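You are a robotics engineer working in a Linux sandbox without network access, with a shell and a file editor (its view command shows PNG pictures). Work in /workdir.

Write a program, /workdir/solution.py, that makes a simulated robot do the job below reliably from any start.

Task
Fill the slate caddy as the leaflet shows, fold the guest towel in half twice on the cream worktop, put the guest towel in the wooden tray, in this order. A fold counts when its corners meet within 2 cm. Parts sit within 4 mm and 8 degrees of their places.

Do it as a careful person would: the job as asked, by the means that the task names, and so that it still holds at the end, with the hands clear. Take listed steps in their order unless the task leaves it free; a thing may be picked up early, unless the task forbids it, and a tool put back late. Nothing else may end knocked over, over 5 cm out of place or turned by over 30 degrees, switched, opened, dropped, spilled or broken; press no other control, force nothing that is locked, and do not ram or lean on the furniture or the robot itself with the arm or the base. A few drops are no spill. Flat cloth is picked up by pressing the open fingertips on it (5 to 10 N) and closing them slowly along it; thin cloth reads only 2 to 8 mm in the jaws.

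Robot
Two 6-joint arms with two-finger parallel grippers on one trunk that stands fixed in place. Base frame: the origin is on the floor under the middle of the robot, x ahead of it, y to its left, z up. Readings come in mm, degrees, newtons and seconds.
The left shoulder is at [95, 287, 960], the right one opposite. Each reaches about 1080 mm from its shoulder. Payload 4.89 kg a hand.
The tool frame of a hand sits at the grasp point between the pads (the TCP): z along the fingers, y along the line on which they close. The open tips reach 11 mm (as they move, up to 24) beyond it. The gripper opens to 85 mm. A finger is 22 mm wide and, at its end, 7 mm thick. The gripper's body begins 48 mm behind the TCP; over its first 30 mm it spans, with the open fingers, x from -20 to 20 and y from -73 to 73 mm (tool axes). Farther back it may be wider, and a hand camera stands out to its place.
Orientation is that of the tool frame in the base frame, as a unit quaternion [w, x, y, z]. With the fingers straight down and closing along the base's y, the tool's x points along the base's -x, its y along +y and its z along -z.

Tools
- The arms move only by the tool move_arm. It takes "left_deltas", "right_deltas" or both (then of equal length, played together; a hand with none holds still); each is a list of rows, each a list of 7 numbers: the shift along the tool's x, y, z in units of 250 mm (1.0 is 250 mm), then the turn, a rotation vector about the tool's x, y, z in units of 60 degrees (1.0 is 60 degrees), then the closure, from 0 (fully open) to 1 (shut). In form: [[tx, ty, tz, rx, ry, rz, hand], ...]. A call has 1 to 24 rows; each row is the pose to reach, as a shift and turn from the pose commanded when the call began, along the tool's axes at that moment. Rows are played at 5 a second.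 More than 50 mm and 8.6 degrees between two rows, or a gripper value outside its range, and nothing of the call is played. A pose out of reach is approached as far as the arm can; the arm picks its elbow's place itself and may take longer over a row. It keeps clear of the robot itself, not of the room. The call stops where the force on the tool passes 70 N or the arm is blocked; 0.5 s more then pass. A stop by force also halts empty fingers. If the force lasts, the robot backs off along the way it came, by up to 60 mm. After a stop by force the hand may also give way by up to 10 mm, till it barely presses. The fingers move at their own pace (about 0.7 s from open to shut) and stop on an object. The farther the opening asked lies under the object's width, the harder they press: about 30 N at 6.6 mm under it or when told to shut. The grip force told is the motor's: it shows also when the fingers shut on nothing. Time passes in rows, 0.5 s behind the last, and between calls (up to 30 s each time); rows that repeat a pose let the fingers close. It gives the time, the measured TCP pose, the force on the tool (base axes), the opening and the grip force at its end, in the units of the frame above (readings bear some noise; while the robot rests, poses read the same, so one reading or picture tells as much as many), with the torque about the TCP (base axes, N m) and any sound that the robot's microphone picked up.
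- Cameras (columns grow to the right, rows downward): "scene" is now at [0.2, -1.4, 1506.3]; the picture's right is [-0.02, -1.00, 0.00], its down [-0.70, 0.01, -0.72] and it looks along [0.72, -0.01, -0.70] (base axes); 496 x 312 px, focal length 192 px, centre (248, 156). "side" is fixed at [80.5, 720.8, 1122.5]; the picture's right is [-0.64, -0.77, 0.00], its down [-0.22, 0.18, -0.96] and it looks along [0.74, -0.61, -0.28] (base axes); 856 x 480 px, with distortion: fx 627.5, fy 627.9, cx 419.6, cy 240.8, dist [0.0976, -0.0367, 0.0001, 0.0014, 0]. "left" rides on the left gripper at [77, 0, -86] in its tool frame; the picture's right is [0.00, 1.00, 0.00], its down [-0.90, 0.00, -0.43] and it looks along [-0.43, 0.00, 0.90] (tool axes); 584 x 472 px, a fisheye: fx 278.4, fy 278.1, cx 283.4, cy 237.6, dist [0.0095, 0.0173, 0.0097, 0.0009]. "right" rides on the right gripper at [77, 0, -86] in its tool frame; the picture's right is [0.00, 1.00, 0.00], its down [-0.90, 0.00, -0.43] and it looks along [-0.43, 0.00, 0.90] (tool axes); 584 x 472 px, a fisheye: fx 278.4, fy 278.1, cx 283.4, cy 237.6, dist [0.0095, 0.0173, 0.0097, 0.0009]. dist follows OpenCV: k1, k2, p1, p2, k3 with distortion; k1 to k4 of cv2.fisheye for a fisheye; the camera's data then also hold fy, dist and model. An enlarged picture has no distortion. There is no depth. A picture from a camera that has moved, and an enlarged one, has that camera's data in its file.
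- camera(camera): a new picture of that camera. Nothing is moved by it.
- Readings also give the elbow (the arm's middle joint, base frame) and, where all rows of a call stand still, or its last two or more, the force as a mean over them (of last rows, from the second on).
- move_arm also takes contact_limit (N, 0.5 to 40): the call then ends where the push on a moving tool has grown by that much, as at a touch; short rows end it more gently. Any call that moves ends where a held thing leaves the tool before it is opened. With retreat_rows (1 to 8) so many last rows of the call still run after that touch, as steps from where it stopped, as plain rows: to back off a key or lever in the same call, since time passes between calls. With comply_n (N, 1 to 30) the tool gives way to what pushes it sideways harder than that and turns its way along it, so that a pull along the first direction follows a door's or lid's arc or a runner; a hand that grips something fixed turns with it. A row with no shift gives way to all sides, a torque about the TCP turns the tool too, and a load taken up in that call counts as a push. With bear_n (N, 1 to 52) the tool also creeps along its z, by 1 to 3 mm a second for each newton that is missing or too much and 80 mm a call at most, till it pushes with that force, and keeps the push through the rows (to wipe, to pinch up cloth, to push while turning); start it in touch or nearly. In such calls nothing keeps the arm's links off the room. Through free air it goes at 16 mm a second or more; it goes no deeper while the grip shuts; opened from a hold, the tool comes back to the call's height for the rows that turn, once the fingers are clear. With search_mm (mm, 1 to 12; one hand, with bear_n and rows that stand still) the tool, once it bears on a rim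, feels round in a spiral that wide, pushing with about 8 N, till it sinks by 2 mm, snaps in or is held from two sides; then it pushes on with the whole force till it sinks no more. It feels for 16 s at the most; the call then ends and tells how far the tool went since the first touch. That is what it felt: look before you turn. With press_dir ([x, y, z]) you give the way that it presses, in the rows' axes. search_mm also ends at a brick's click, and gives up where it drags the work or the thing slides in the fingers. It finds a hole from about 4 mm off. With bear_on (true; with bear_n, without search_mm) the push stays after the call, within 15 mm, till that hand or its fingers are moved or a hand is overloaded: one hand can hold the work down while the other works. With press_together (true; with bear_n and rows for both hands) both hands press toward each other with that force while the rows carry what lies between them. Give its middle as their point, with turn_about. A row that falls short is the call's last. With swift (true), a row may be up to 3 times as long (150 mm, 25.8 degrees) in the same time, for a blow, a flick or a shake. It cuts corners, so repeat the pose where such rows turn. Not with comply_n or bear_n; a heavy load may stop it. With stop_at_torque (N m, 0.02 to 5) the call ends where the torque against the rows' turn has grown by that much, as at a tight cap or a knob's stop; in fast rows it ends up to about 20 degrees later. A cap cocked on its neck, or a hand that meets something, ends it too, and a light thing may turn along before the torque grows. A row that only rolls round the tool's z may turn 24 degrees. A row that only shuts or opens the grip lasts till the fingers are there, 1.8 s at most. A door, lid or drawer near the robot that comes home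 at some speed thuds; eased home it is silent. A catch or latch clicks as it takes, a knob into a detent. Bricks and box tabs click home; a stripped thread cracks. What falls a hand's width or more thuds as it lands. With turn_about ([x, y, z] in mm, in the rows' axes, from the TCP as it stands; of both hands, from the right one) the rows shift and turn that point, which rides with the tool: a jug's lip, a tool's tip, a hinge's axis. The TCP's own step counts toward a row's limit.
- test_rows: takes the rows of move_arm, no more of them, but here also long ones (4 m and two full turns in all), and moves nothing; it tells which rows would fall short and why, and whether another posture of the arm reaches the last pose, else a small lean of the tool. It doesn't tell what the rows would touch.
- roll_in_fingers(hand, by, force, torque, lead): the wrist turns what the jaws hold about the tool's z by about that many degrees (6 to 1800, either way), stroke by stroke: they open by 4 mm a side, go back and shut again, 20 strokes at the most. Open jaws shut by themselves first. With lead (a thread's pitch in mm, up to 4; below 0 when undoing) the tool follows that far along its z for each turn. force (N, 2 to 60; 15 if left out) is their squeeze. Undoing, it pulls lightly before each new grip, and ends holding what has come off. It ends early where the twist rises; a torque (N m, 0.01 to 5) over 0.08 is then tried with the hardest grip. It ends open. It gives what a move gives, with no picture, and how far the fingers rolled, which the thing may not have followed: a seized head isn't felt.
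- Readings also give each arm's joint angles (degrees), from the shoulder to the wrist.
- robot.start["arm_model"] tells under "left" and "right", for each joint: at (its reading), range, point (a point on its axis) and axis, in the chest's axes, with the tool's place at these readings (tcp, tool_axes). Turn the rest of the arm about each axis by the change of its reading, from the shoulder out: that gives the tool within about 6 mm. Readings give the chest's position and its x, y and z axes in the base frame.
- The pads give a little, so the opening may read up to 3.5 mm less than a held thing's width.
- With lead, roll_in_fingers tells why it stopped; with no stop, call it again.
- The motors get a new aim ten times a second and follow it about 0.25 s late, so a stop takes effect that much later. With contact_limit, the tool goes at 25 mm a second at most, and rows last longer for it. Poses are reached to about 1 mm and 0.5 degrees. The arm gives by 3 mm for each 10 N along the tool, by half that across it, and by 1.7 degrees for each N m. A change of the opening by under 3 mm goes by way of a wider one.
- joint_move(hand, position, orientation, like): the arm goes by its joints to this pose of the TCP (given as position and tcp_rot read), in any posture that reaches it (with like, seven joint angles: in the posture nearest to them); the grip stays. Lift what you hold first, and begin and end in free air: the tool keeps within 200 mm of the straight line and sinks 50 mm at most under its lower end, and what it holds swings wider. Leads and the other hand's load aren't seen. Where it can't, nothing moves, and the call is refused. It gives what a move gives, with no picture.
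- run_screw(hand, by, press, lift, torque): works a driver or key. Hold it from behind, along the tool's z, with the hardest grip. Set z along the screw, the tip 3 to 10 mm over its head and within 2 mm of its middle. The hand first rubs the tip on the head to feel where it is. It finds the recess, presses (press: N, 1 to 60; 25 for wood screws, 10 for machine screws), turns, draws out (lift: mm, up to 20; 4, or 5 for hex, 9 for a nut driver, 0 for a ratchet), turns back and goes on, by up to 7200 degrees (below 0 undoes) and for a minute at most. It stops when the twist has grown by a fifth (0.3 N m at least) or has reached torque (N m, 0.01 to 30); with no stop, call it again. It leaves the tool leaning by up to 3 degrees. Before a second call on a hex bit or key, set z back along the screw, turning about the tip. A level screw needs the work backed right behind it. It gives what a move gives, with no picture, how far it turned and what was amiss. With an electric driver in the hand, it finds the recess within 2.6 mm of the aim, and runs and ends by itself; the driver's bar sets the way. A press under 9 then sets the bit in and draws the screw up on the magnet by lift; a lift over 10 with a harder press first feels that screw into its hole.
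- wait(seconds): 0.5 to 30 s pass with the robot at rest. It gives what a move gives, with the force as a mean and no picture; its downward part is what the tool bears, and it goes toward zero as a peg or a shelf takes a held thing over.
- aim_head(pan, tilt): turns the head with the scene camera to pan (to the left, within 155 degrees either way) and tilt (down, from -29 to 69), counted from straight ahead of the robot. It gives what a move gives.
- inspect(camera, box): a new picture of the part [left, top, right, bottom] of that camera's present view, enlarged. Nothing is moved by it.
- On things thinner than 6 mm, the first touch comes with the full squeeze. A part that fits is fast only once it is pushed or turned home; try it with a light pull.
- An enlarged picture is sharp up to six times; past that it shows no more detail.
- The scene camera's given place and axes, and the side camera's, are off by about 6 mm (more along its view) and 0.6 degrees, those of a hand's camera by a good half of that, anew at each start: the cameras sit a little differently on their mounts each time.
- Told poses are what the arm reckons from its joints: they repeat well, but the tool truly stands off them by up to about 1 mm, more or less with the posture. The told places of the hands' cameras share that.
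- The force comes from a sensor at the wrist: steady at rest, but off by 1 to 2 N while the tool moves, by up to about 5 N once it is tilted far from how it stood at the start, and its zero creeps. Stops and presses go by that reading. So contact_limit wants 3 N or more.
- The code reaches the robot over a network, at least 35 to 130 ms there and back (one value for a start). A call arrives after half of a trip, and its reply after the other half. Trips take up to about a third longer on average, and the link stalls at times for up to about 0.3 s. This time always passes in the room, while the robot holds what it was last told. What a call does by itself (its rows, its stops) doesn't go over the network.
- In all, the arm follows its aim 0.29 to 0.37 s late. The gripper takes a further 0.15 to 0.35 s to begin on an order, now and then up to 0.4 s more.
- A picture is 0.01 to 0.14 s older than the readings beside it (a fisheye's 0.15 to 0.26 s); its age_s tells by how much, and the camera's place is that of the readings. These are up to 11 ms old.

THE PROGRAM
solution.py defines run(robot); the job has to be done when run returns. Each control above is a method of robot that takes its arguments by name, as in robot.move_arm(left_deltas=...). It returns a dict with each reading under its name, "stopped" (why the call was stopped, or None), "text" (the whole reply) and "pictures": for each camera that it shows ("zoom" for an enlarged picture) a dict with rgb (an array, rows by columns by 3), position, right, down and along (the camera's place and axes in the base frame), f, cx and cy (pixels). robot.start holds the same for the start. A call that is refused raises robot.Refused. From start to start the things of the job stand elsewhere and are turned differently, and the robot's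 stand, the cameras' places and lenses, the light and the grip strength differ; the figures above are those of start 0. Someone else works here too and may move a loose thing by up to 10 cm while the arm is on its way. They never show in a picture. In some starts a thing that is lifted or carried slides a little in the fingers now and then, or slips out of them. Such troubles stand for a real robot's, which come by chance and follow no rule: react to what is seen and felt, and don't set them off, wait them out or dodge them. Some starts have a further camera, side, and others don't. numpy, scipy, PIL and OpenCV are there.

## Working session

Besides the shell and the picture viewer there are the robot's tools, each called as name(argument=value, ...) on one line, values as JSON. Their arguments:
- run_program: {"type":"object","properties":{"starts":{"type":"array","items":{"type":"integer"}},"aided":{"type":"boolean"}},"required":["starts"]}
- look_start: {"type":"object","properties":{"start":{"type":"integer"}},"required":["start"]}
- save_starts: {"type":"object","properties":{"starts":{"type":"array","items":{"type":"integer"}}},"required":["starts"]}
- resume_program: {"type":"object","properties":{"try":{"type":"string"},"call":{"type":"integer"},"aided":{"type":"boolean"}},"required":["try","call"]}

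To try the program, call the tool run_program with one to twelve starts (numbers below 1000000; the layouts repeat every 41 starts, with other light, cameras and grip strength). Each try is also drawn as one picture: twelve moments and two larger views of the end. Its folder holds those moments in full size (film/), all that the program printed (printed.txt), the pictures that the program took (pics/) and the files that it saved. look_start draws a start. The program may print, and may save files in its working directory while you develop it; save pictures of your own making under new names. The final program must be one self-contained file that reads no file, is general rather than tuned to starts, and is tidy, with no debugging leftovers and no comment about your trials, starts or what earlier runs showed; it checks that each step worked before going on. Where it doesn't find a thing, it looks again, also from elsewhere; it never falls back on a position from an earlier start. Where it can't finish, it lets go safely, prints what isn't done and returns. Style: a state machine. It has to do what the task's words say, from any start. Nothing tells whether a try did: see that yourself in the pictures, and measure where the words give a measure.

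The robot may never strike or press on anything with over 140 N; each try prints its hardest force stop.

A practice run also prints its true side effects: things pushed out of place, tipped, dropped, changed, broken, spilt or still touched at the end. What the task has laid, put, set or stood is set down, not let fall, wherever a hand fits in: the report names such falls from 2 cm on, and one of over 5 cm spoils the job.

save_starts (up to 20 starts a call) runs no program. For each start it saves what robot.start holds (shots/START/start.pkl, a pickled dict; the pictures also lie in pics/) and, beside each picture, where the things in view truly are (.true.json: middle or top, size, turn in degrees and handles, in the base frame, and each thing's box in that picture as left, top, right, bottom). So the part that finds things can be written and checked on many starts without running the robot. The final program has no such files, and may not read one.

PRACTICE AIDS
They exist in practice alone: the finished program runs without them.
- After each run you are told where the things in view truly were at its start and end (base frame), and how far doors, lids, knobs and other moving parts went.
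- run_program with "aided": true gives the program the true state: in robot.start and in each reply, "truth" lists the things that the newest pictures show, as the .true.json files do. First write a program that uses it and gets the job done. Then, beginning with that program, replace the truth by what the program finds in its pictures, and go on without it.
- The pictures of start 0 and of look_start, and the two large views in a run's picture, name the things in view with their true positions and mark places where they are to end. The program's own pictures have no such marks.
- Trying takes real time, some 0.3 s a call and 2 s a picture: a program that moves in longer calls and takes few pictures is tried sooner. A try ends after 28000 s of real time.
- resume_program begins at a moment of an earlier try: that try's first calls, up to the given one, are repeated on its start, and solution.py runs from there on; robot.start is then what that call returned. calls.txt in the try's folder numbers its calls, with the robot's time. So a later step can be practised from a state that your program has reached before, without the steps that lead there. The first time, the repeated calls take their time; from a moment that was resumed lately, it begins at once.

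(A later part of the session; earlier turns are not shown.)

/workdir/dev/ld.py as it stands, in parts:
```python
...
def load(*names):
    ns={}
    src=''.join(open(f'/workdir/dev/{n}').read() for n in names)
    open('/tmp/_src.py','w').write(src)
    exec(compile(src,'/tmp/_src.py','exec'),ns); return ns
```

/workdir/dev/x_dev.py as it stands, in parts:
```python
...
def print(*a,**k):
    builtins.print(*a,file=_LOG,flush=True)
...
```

View /workdir/out/m.png

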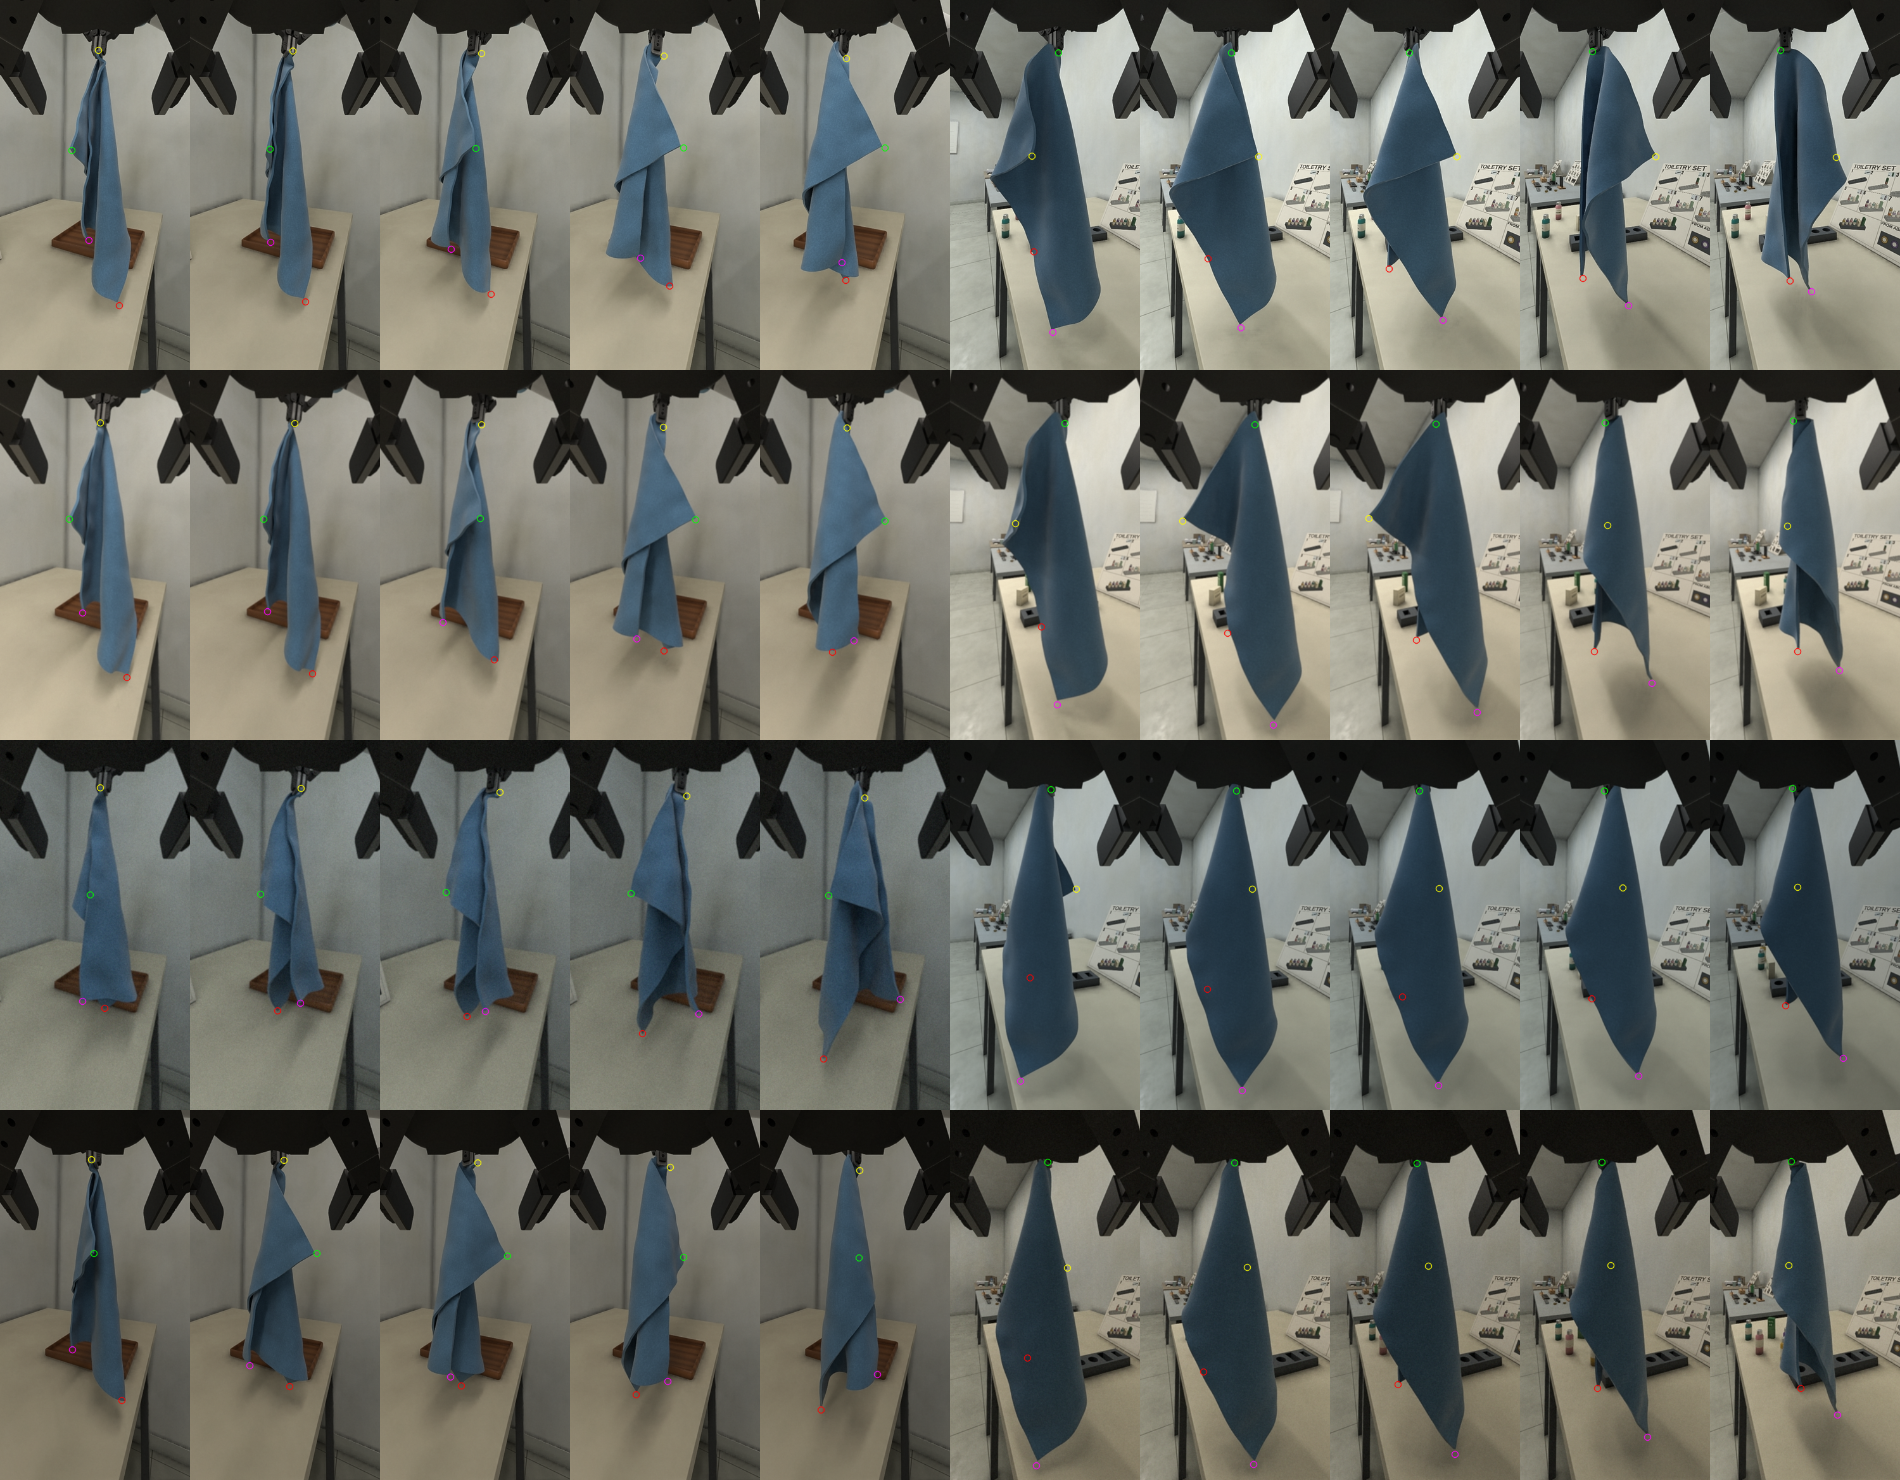

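```bash
cd /workdir; ls runs/020_start16/pics | tail -22 | tr '\n' ' '; tail -22 runs/020_start16/log.txt | cut -c1-200; grep -A1 "away\|down" runs/022_start16/log.txt | cut -c1-200; python3 - <<'EOF'
import pickle
d=pickle.load(open('/workdir/shots/0/start.pkl','rb'))
for j in d['arm_model']['left']['joints'] if 'joints' in d['arm_model']['left'] else d['arm_model']['left']: print(j if isinstance(j,str) else j['range'])
EOF
```

```text
135_zoom.json 135_zoom.png 140_zoom.json 140_zoom.png 141_scene.json 141_scene.png 142_zoom.json 142_zoom.png 144_zoom.json 144_zoom.png 146_zoom.json 146_zoom.png 147_zoom.json 147_zoom.png 149_right.json 149_right.png 155_zoom.json 155_zoom.png 157_zoom.json 157_zoom.png 158_zoom.json 158_zoom.png [3 10s] touch t 119.8 l [727, 60, 759] F[0.3, 0.7, 3.2] w85.1 r [515, -90, 850] F[2.7, 2.4, 0.9] w39.6
[5 18s] slid t 121.3 l [682, 60, 759] F[2.4, 0.3, 4.8] w85.1 r [515, -90, 850] F[2.2, 2.1, 0.7] w39.6
    towel [[580, 197, 737], [588, 199, 751], [587, -75, 752], [583, -79, 739]] open 0.52 top 762.0 
[7 22s] slid t 122.3 l [679, 60, 758] F[2.7, 0.5, 6.2] w85.1 r [515, -90, 850] F[2.2, 2.6, 0.6] w39.6
    towel [[580, 197, 733], [585, 199, 750], [584, -75, 752], [581, -79, 736]] open 0.52 top 762.0 
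    towel [[579, 197, 732], [585, 199, 750], [583, -75, 751], [581, -79, 735]] open 0.52 top 762.0 
True 97.74499589644958
  STOP 11 stopped in row 1 (right hand): the force on the tool passed its limit at 70 N (the readings are from after the stop); the commanded pose is now the measured one
[13 38s] clamp t 128.7 l [721, 179, 847] F[-0.3, 0.3, 0.5] w44.5 r [571, 184, 742] F[3.4, 1.3, 9.4] w4.9
    towel [[579, 197, 741], [584, 199, 743], [583, -75, 751], [581, -79, 735]] open 0.52 top 762.0 
[15 52s] far touch t 132.0 l [768, 182, 768] F[-0.3, 0.6, 2.8] w44.5 r [571, 184, 743] F[4.6, 1.3, 5.0] w4.3
[16 76s] far pinch t 136.0 l [767, 181, 770] F[-7.8, -0.9, 13.0] w5.9 r [571, 184, 743] F[6.1, 1.3, 4.4] w4.3
[19 79s] pinched t 136.0 l [767, 181, 770] F[-7.8, -0.9, 13.0] w5.9 r [571, 184, 743] F[6.1, 1.3, 4.4] w4.3
    towel [[579, 198, 742], [584, 199, 744], [590, -72, 752], [586, -77, 742]] open 0.49 top 766.0 
[21 101s] top t 139.7 l [767, 68, 867] F[-3.0, 1.2, 0.3] w5.6 r [578, 59, 852] F[5.7, 2.2, 1.2] w4.3
    towel [[585, 60, 868], [591, 58, 866], [590, -69, 752], [586, -74, 742]] open 0.29 top 869.0 
[24 122s] down t 143.2 l [767, -45, 799] F[-3.3, 0.8, 1.4] w5.6 r [577, -62, 762] F[6.7, 2.8, 3.3] w4.3
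    towel [[585, -80, 764], [590, -74, 762], [590, -69, 744], [587, -74, 739]] open 0.23 top 789.0 
[30 175s] open t 153.2 l [699, 400, 981] F[-0.3, -0.2, 0.1] w85.1 r [576, -62, 763] F[2.6, 1.9, 4.8] w22.3
    towel [[577, -80, 764], [582, -75, 759], [590, -69, 741], [587, -73, 737]] open 0.28 top 780.0 
[33 182s] away t 154.6 l [699, 400, 981] F[-0.7, 0.0, 0.4] w85.1 r [517, -62, 763] F[3.4, 2.3, 1.6] w22.3
    towel [[574, -80, 755], [579, -76, 750], [587, -69, 748], [583, -73, 741]] open 0.28 top 777.0 
[17 96s] down t 172.7 l [699, 400, 981] F[-0.2, 0.7, 0.9] w85.1 r [667, -281, 779] F[2.8, 3.0, 2.1] w7.2
    towel [[674, -305, 773], [683, -302, 766], [686, -295, 764], [676, -300, 769]] open 0.25 top 803.0 
--
[22 115s] away t 178.2 l [699, 400, 981] F[0.2, 1.0, 0.9] w85.1 r [499, -450, 1000] F[0.3, 0.4, -0.5] w85.1
    towel [[676, -308, 763], [679, -305, 758], [677, -295, 755], [662, -298, 749]] open 0.26 top 802.0 
at
range
point
axis
slides
tcp
tool_axes
```

```bash
cd /workdir; ls; ls dev runs | head -120; wc -l dev/*.py
```

```text
__pycache__
dev
out
pics
runs
shots
solution.py
start0
dev:
a_base.py
b_view.py
c_shapes.py
d_find.py
e1.py
e10.py
e11.py
e12.py
e13.py
e14.py
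e2.py
e3.py
e4.py
e5.py
e6.py
e7.py
e8.py
e9.py
f_grip.py
g_caddy.py
last.sh
ld.py
lib.py
mk.sh
mm.sh
mont.py
odd.sh
py
r_caddy.py
s1.py
summ.py
t_find.py
t_kin.py
tcal.py
v_scan.py
vv.py
x0.py
x_dev.py
x_fold.py
x_log.py

runs:
004_start0
005_start4
006_start4
006_start6
007_start10
007_start4
007_start9
008_start13
008_start3
008_start9
009_start13
009_start3
009_start9
010_start3
011_start12
011_start16
011_start23
011_start3
011_start31
011_start9
012_start16
013_start16
014_start16
015_start16
016_start16
017_start16
018_start16
019_start16
020_start16
021_start16
022_start16
023_start0
023_start1
023_start11
023_start17
023_start22
023_start25
023_start31
023_start33
023_start34
023_start40
023_start5
023_start8
024_start0
024_start1
024_start5
024_start8
025_start1
025_start10
025_start11
025_start12
025_start13
025_start16
025_start17
025_start3
025_start4
025_start5
025_start6
025_start9
   277 dev/a_base.py
   140 dev/b_view.py
   367 dev/c_shapes.py
   215 dev/d_find.py
    27 dev/e1.py
    16 dev/e10.py
    16 dev/e11.py
    34 dev/e12.py
     9 dev/e13.py
    21 dev/e14.py
    28 dev/e2.py
    58 dev/e3.py
    31 dev/e4.py
    47 dev/e5.py
    18 dev/e6.py
    71 dev/e7.py
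    23 dev/e8.py
    24 dev/e9.py
    82 dev/f_grip.py
   433 dev/g_caddy.py
     8 dev/ld.py
    11 dev/lib.py
    17 dev/mont.py
    11 dev/r_caddy.py
    33 dev/s1.py
    12 dev/summ.py
    19 dev/t_find.py
    25 dev/t_kin.py
    23 dev/tcal.py
    19 dev/v_scan.py
    29 dev/vv.py
    77 dev/x0.py
    44 dev/x_dev.py
    23 dev/x_fold.py
    40 dev/x_log.py
  2328 total
```

```bash
cd /workdir; cat dev/a_base.py dev/b_view.py
```

```text
from collections import Counter
from copy import copy
from functools import cached_property
from itertools import permutations

import cv2
import numpy as np
from scipy import ndimage
from scipy.optimize import least_squares
from scipy.spatial.distance import cdist
from scipy.spatial.transform import Rotation

HANDS = ("left", "right")
UP = np.array([0.0, 0.0, 1.0])


class Trouble(Exception):
    """A step did not work."""


def unit(v):
    v = np.asarray(v, float)
    return v / max(np.linalg.norm(v), 1e-9)


def dist(a, b):
    return float(np.linalg.norm(np.asarray(a, float) - np.asarray(b, float)))


def heading(degrees):
    return np.array([np.cos(np.radians(degrees)), np.sin(np.radians(degrees))])


def bearing(v):
    return float(np.degrees(np.arctan2(v[1], v[0])))


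def wrap(angle, period=360.0):
    return (angle + period / 2) % period - period / 2


def across(v):
    return np.array([-v[1], v[0]])


def at(xy, z):
    return np.array([xy[0], xy[1], z], float)


def turn(rotvec_degrees):
    return Rotation.from_rotvec(np.asarray(rotvec_degrees, float), degrees=True).as_matrix()


def spin(degrees):
    c, s = heading(degrees)
    return np.array([[c, -s, 0], [s, c, 0], [0, 0, 1.0]])


# ----------------------------------------------------------------------------
# Poses and kinematics
# ----------------------------------------------------------------------------

FINGERS_DOWN = np.diag([-1.0, 1.0, -1.0])
ARM_BASE = {"left": np.array([60.0, 420.0, 960.0]), "right": np.array([60.0, -420.0, 960.0])}
INWARD = {"left": -1.0, "right": 1.0}
UPPER_ARM, FOREARM, WRIST_SIDE, WRIST_OUT, WRIST_TO_TCP = 425.0, 392.1, 133.3, 99.7, 242.0
CAMERA_ON_HAND = np.array([77.0, 0.0, -86.0])
FULL_OPENING = 85.0


class Pose:
    """A place of the TCP with the fingers' direction and opening.

    The fingers point down and are turned by yaw (at 0 they close along y and the hand's
    camera looks ahead); then they lean toward the level vector lean by its length in degrees.
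    """

    def __init__(self, p, yaw=0.0, lean=(0.0, 0.0), gap=FULL_OPENING):
        self.p = np.array(p, float)
        self.yaw = float(yaw)
        self.lean = np.array(lean, float)
        self.gap = float(gap)

    @classmethod
    def from_matrix(cls, p, matrix, gap=FULL_OPENING):
        z = matrix[:, 2]
        lean = unit(z[:2]) * np.degrees(np.arccos(np.clip(-z[2], -1, 1)))
        level = turn([lean[1], -lean[0], 0]).T @ matrix
        return cls(p, bearing(-level[:, 0]), lean, gap)

    @property
    def R(self):
        return turn([self.lean[1], -self.lean[0], 0]) @ spin(self.yaw) @ FINGERS_DOWN

    def but(self, **changes):
        values = dict(p=self.p, yaw=self.yaw, lean=self.lean, gap=self.gap)
        values.update(changes)
        return Pose(**values)

    def moved(self, shift):
        return self.but(p=self.p + shift)

    def lifted(self, z):
        return self.but(p=at(self.p, z))

    def toward(self, other, t):
        return Pose(self.p + (other.p - self.p) * t, self.yaw + (other.yaw - self.yaw) * t,
                    self.lean + (other.lean - self.lean) * t, self.gap + (other.gap - self.gap) * t)


def outward(hand, p):
    """The direction, in degrees, in which the arm lies when its hand is over p."""
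    d = np.asarray(p)[:2] - ARM_BASE[hand][:2]
    side = np.arcsin(min(1.0, WRIST_SIDE / np.linalg.norm(d)))
    return bearing(d) - INWARD[hand] * np.degrees(side)


def unwound(hand, p, yaw, period=360.0):
    """The equivalent yaw that twists the wrist least."""
    middle = outward(hand, p)
    return middle + wrap(yaw - middle, period)


def posture(hand, pose, spare=8.0):
    """The arm's joints in the base frame (elbow and three at the wrist), or None out of reach."""
    R, base = pose.R, ARM_BASE[hand]
    z = R[:, 2]
    wrist3 = pose.p - WRIST_TO_TCP * z
    if dist(wrist3[:2], base[:2]) < 2 * WRIST_SIDE:
        return None
    u = at(heading(outward(hand, wrist3)), 0)
    n = at(across(u), 0)
    if abs(z @ n) > 0.94:
        return None
    axis = unit(np.cross(z, n))
    wrist2 = wrist3 - WRIST_OUT * axis
    wrist1 = wrist2 - INWARD[hand] * WRIST_SIDE * n
    r, h = (wrist1 - base) @ u, wrist1[2] - base[2]
    span = np.hypot(r, h)
    if not 200 < span < UPPER_ARM + FOREARM - spare:
        return None
    roll = np.degrees(np.arctan2(np.cross(axis, -R[:, 0]) @ z, -axis @ R[:, 0]))
    if abs(roll) > 168 or abs(pose.yaw - outward(hand, wrist3) + roll) > 90:
        return None
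    rise = np.arctan2(h, r) + np.arccos((span ** 2 + UPPER_ARM ** 2 - FOREARM ** 2) / (2 * span * UPPER_ARM))
    elbow = base + UPPER_ARM * (np.cos(rise) * u + np.sin(rise) * UP)
    forearm = np.degrees(np.arctan2((wrist1 - elbow) @ u, (wrist1 - elbow)[2])) % 360
    if forearm + np.degrees(np.arctan2(axis[2], axis @ u)) > 269:
        return None
    return elbow, wrist1, wrist2, wrist3


def reachable(hand, *poses, spare=8.0):
    return all(posture(hand, pose, spare) is not None for pose in poses)


def within_reach(hand, pose, spare=10.0):
    """The pose, leant outward as little as it takes to reach it."""
    out = heading(outward(hand, pose.p))
    for tilt in range(0, 62, 2):
        leant = pose.but(lean=pose.lean + out * tilt)
        if reachable(hand, leant, spare=spare):
            return leant
    raise Trouble(f"the {hand} hand does not reach {pose.p.round()}")


def limbs(hand, pose):
    """Balls (middles and radii) that cover the hand, the wrist and the forearm."""
    joints = posture(hand, pose, spare=0.0)
    if joints is None:
        return None
    elbow, wrist1, wrist2, wrist3 = joints
    x, y, z = pose.R.T
    half = pose.gap / 2 + 6
    rods = [(pose.p + 12 * z + side * half * y, pose.p - 45 * z + side * half * y, 13) for side in (-1, 1)]
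    rods += [(pose.p - 70 * z - 52 * y, pose.p - 70 * z + 52 * y, 22),
             (pose.p - 105 * z, wrist3 - 20 * z, 45),
             (pose.p - 115 * z, pose.p + pose.R @ CAMERA_ON_HAND, 22),
             (wrist3, wrist2 + 20 * unit(wrist2 - wrist3), 48),
             (wrist2, wrist1 + 20 * unit(wrist1 - wrist2), 48),
             (wrist1, elbow, 48)]
    middles = np.concatenate([np.linspace(a, b, 10) for a, b, _ in rods])
    return middles, np.repeat([radius for _, _, radius in rods], 10)


def clearance(left, right):
    """The room between the two arms at these poses; negative if they meet or do not reach."""
    a, b = limbs("left", left), limbs("right", right)
    if a is None or b is None:
        return -100.0
    return float((np.linalg.norm(a[0][:, None] - b[0][None], axis=2) - a[1][:, None] - b[1][None]).min())


def tip_length(gap):
    """How far the fingertips stand out beyond the TCP at this opening."""
    return float(np.interp(gap, [0, 20, 35, 51, 68, 85], [24.3, 23.9, 22.8, 20.5, 16.7, 11.0]))


# ----------------------------------------------------------------------------
# Moving
# ----------------------------------------------------------------------------

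class Arms:
    """Turns poses in the base frame into the robot's rows and keeps its latest readings."""

    def __init__(self, robot):
        self.robot = robot
        self.readings = robot.start
        self.aim = {}
        for hand in HANDS:
            squeezing = self.readings[hand + "_finger_force"] > 3
            self.aim[hand] = self.measured(hand).but(gap=0 if squeezing else min(self.width(hand), FULL_OPENING))

    def measured(self, hand):
        w, x, y, z = self.readings[hand + "_tcp_rot"]
        pose = Pose.from_matrix(self.readings[hand + "_position"], Rotation.from_quat([x, y, z, w]).as_matrix())
        return pose.but(yaw=unwound(hand, pose.p, pose.yaw), gap=self.width(hand))

    def width(self, hand):
        return self.readings[hand + "_grip_width"]

    def force(self, hand):
        return np.array(self.readings[hand + "_force"])

    def wait(self, seconds):
        self.readings = self.robot.wait(seconds=seconds)

    def is_off(self, hand):
        pose, aim = self.measured(hand), self.aim[hand]
        return dist(pose.p, aim.p) > 15 or Rotation.from_matrix(pose.R.T @ aim.R).magnitude() > 0.1

    def resync(self, hand):
        """Takes the measured pose as the one from which the next rows count."""
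        pose, old = self.measured(hand), self.aim[hand]
        self.aim[hand] = pose.but(yaw=old.yaw + wrap(pose.yaw - old.yaw), gap=old.gap)

    def play(self, rows, **options):
        """Plays lists of poses, one pose a row. Returns why it was stopped, or None."""
        count = max(len(poses) for poses in rows.values())
        rows = {hand: poses + poses[-1:] * (count - len(poses)) for hand, poses in rows.items()}
        for first in range(0, count, 24):
            deltas = {}
            for hand, poses in rows.items():
                origin, back = self.aim[hand].p, self.aim[hand].R.T
                deltas[hand + "_deltas"] = [
                    [*(back @ (pose.p - origin) / 250).tolist(),
                     *(Rotation.from_matrix(back @ pose.R).as_rotvec(degrees=True) / 60).tolist(),
                     float(np.clip(1 - pose.gap / FULL_OPENING, 0, 1))] for pose in poses[first:first + 24]]
            self.readings = self.robot.move_arm(**deltas, **options)
            stopped = self.readings["stopped"]
            yielding = "bear_n" in options
            short = False
            for hand, poses in rows.items():
                self.aim[hand] = poses[first:first + 24][-1]
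                short |= self.is_off(hand) and not (stopped or yielding)
                self.resync(hand)
            if short:
                raise Trouble("an arm fell short of its pose")
            if stopped:
                return stopped
        return None

    def move(self, goals, step=46.0, rows=1, hold=0, **options):
        """Moves hands together along straight legs; goals holds a pose or a list of poses for each hand."""
        legs = {hand: [self.aim[hand]] + (way if isinstance(way, list) else [way]) for hand, way in goals.items()}
        count = max(len(way) for way in legs.values())
        legs = {hand: way + way[-1:] * (count - len(way)) for hand, way in legs.items()}
        played = {hand: [] for hand in legs}
        for k in range(1, count):
            n = rows
            for way in legs.values():
                a, b = way[k - 1], way[k]
                angle = np.hypot(b.yaw - a.yaw, dist(a.lean, b.lean))
                n = max(n, int(np.ceil(dist(a.p, b.p) / step)), int(np.ceil(angle / 7.5)))
            for hand, way in legs.items():
                played[hand] += [way[k - 1].toward(way[k], j / n) for j in range(1, n + 1)]
        return self.play({hand: poses + poses[-1:] * hold for hand, poses in played.items()}, **options)


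# ----------------------------------------------------------------------------
# Cameras
# ----------------------------------------------------------------------------
TABLE_Z = 740.0
WORK_AREA = np.array([[540.0, -640.0], [1250.0, 820.0]])

# Each colour as log(red / green) and log(blue / green), less those of the worktop.
TINTS = {"dental kit": (-0.53, -0.33), "soap": (0.0, -0.03), "shower gel": (-0.95, 0.03),
         "lotion": (0.35, 0.12), "conditioner": (0.26, 0.62), "shampoo": (0.2, -0.95),
         "caddy": (-0.08, 0.13), "leaflet": (-0.08, 0.13), "tray": (0.37, -0.34),
         "towel": (-0.3, 0.27), "worktop": (0.0, 0.0)}


class Camera:
    """What is learnt of a camera: how it is shifted and turned on its mount, and the worktop's colour in it."""

    def __init__(self):
        self.error = np.zeros(6)
        self.white = None


class View:
    """A picture with its camera, the arms as screens before it, and the area (two corners) where things can be."""

    def __init__(self, camera, picture, screens=(), area=WORK_AREA):
        self.camera, self.screens, self.area = camera, list(screens), area
        self.rgb = picture["rgb"]
        self.told_origin = np.array(picture["position"], float)
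        along = unit(picture["along"])
        right = unit(np.cross(picture["down"], along))
        self.told_axes = np.column_stack([right, np.cross(along, right), along])
        self.focal = np.array([picture["f"], picture.get("fy", picture["f"])])
        self.middle = np.array([picture["cx"], picture["cy"]]) - 0.5
        self.fisheye = np.array(picture["dist"][:4]) if picture.get("model") == "fisheye" else None
        self.size = np.array(self.rgb.shape[1::-1])
        self.smooth = cv2.GaussianBlur(self.rgb.astype(np.float32), (0, 0), 0.7)
        if camera.white is None:
            camera.white = self.worktop_colour()

    def worktop_colour(self):
        """The commonest colour among the lighter ones on the worktop."""
        pixels = self.project(np.mgrid[660:950:8, -500:550:8, TABLE_Z:TABLE_Z + 1].reshape(3, -1).T)
        colours = self.sample(pixels[self.shows(pixels)]) + 4
        green = np.percentile(colours[:, 1], 60)
        colours = colours[colours[:, 1] > 0.8 * green]
        return np.median(colours / colours[:, 1:2], axis=0) * green - 4

    @property
    def origin(self):
        return self.told_origin + self.told_axes @ self.camera.error[:3]

    @property
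    def axes(self):
        return self.told_axes @ turn(self.camera.error[3:])

    def bent(self, angle):
        return angle * (1 + sum(k * angle ** (2 * i + 2) for i, k in enumerate(self.fisheye)))

    def project(self, points):
        v = (np.asarray(points, float) - self.origin) @ self.axes
        if self.fisheye is None:
            flat = v[..., :2] / np.maximum(v[..., 2:], 1.0)
        else:
            off = np.linalg.norm(v[..., :2], axis=-1, keepdims=True) + 1e-9
            flat = v[..., :2] / off * self.bent(np.arctan2(off, v[..., 2:]))
        return flat * self.focal + self.middle

    def rays(self, pixels):
        flat = (np.asarray(pixels, float) - self.middle) / self.focal
        off = np.linalg.norm(flat, axis=-1, keepdims=True) + 1e-9
        if self.fisheye is None:
            angle = np.arctan(off)
        else:
            angles = np.linspace(0, 1.6, 400)
            angle = np.interp(off, self.bent(angles), angles)
        return np.concatenate([flat / off * np.sin(angle), np.cos(angle)], axis=-1) @ self.axes.T

    def on_level(self, pixels, z):
        """Where these pixels lie if they are at the height z."""
        rays = self.rays(pixels)
        return self.origin + rays * (z - self.origin[2]) / np.minimum(rays[..., 2:], -1e-3)

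    def shows(self, pixels, margin=3.0):
        inside = np.all((pixels > margin) & (pixels < self.size - 1 - margin), axis=-1)
        if self.fisheye is not None:
            inside &= np.linalg.norm((pixels - self.middle) / self.focal, axis=-1) < 1.05
        return inside

    def sample(self, pixels, image=None):
        image = self.smooth if image is None else image
        flat = np.asarray(pixels, np.float32).reshape(-1, 2)
        padded = np.resize(flat, (-(-len(flat) // 512) or 1, 512, 2))
        values = cv2.remap(image, padded, None, cv2.INTER_LINEAR, borderMode=cv2.BORDER_REPLICATE)
        return values.reshape(-1, *image.shape[2:])[:len(flat)].reshape(*np.shape(pixels)[:-1], *image.shape[2:])

    def grain(self, p):
        """The size of a pixel at this place, in mm."""
        return dist(p, self.origin) / self.focal[0]

    @cached_property
    def tints(self):
        """Each pixel's two tints, and the log of its brightness against the worktop's."""
        logs = np.log((cv2.GaussianBlur(self.smooth, (0, 0), 0.7) + 4) / (self.camera.white + 4))
        return np.dstack([logs[..., 0] - logs[..., 1], logs[..., 2] - logs[..., 1], logs.mean(axis=2)])

    def coloured(self, name):
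        """The pixels that have this thing's colour."""
        tint, light = np.array(TINTS[name]), self.tints[..., 2]
        strength = np.linalg.norm(tint)
        if name == "worktop":
            return np.all(np.abs(self.tints[..., :2]) < (0.035, 0.05), axis=2) & (light > -0.4)
        if name == "soap":
            return np.all(np.abs(self.tints[..., :2] - tint) < (0.07, 0.09), axis=2) & (light > -1.0)
        along, aside = self.tints[..., :2] @ unit(tint), np.abs(self.tints[..., :2] @ across(unit(tint)))
        if strength < 0.2:
            return (along > 0.04) & (along < 0.24) & (aside < 0.08) & (light < -0.3)
        return (along > min(0.55 * strength, 0.25)) & (aside < 0.02 + 0.25 * along) & (light > -2.0)

    @cached_property
    def work_area(self):
        """The pixels that look past the arms at the area where things can be."""
        pixels = np.mgrid[2:self.size[1]:4, 2:self.size[0]:4][::-1].transpose(1, 2, 0)
        spots = self.on_level(pixels, TABLE_Z + 5)
        mask = self.shows(pixels) & np.all((spots[..., :2] > self.area[0]) & (spots[..., :2] < self.area[1]), axis=2)
        for screen in self.screens:
            mask[mask] = ~screen.hides(self.origin, spots[mask])
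        return cv2.resize(mask.astype(np.uint8), tuple(self.size), interpolation=cv2.INTER_NEAREST) > 0

    @cached_property
    def edge_field(self):
        """The sharp edges as vectors of twice their angle, nearly 1 long where they stand out of the grain."""
        logs = np.log(self.smooth + 25)
        logs -= cv2.GaussianBlur(logs, (0, 0), 3.5)
        gx, gy = (cv2.Sobel(logs, cv2.CV_32F, *order) / 8 for order in ((1, 0), (0, 1)))
        field = np.dstack([(gx * gx - gy * gy).mean(axis=2), (2 * gx * gy).mean(axis=2)])
        field = cv2.GaussianBlur(field, (0, 0), 0.8)
        power = np.linalg.norm(field, axis=2, keepdims=True)
        return (field / (power + 10 * np.percentile(power[self.rgb.min(axis=2) > 30], 35) + 1e-6)).astype(np.float32)
```

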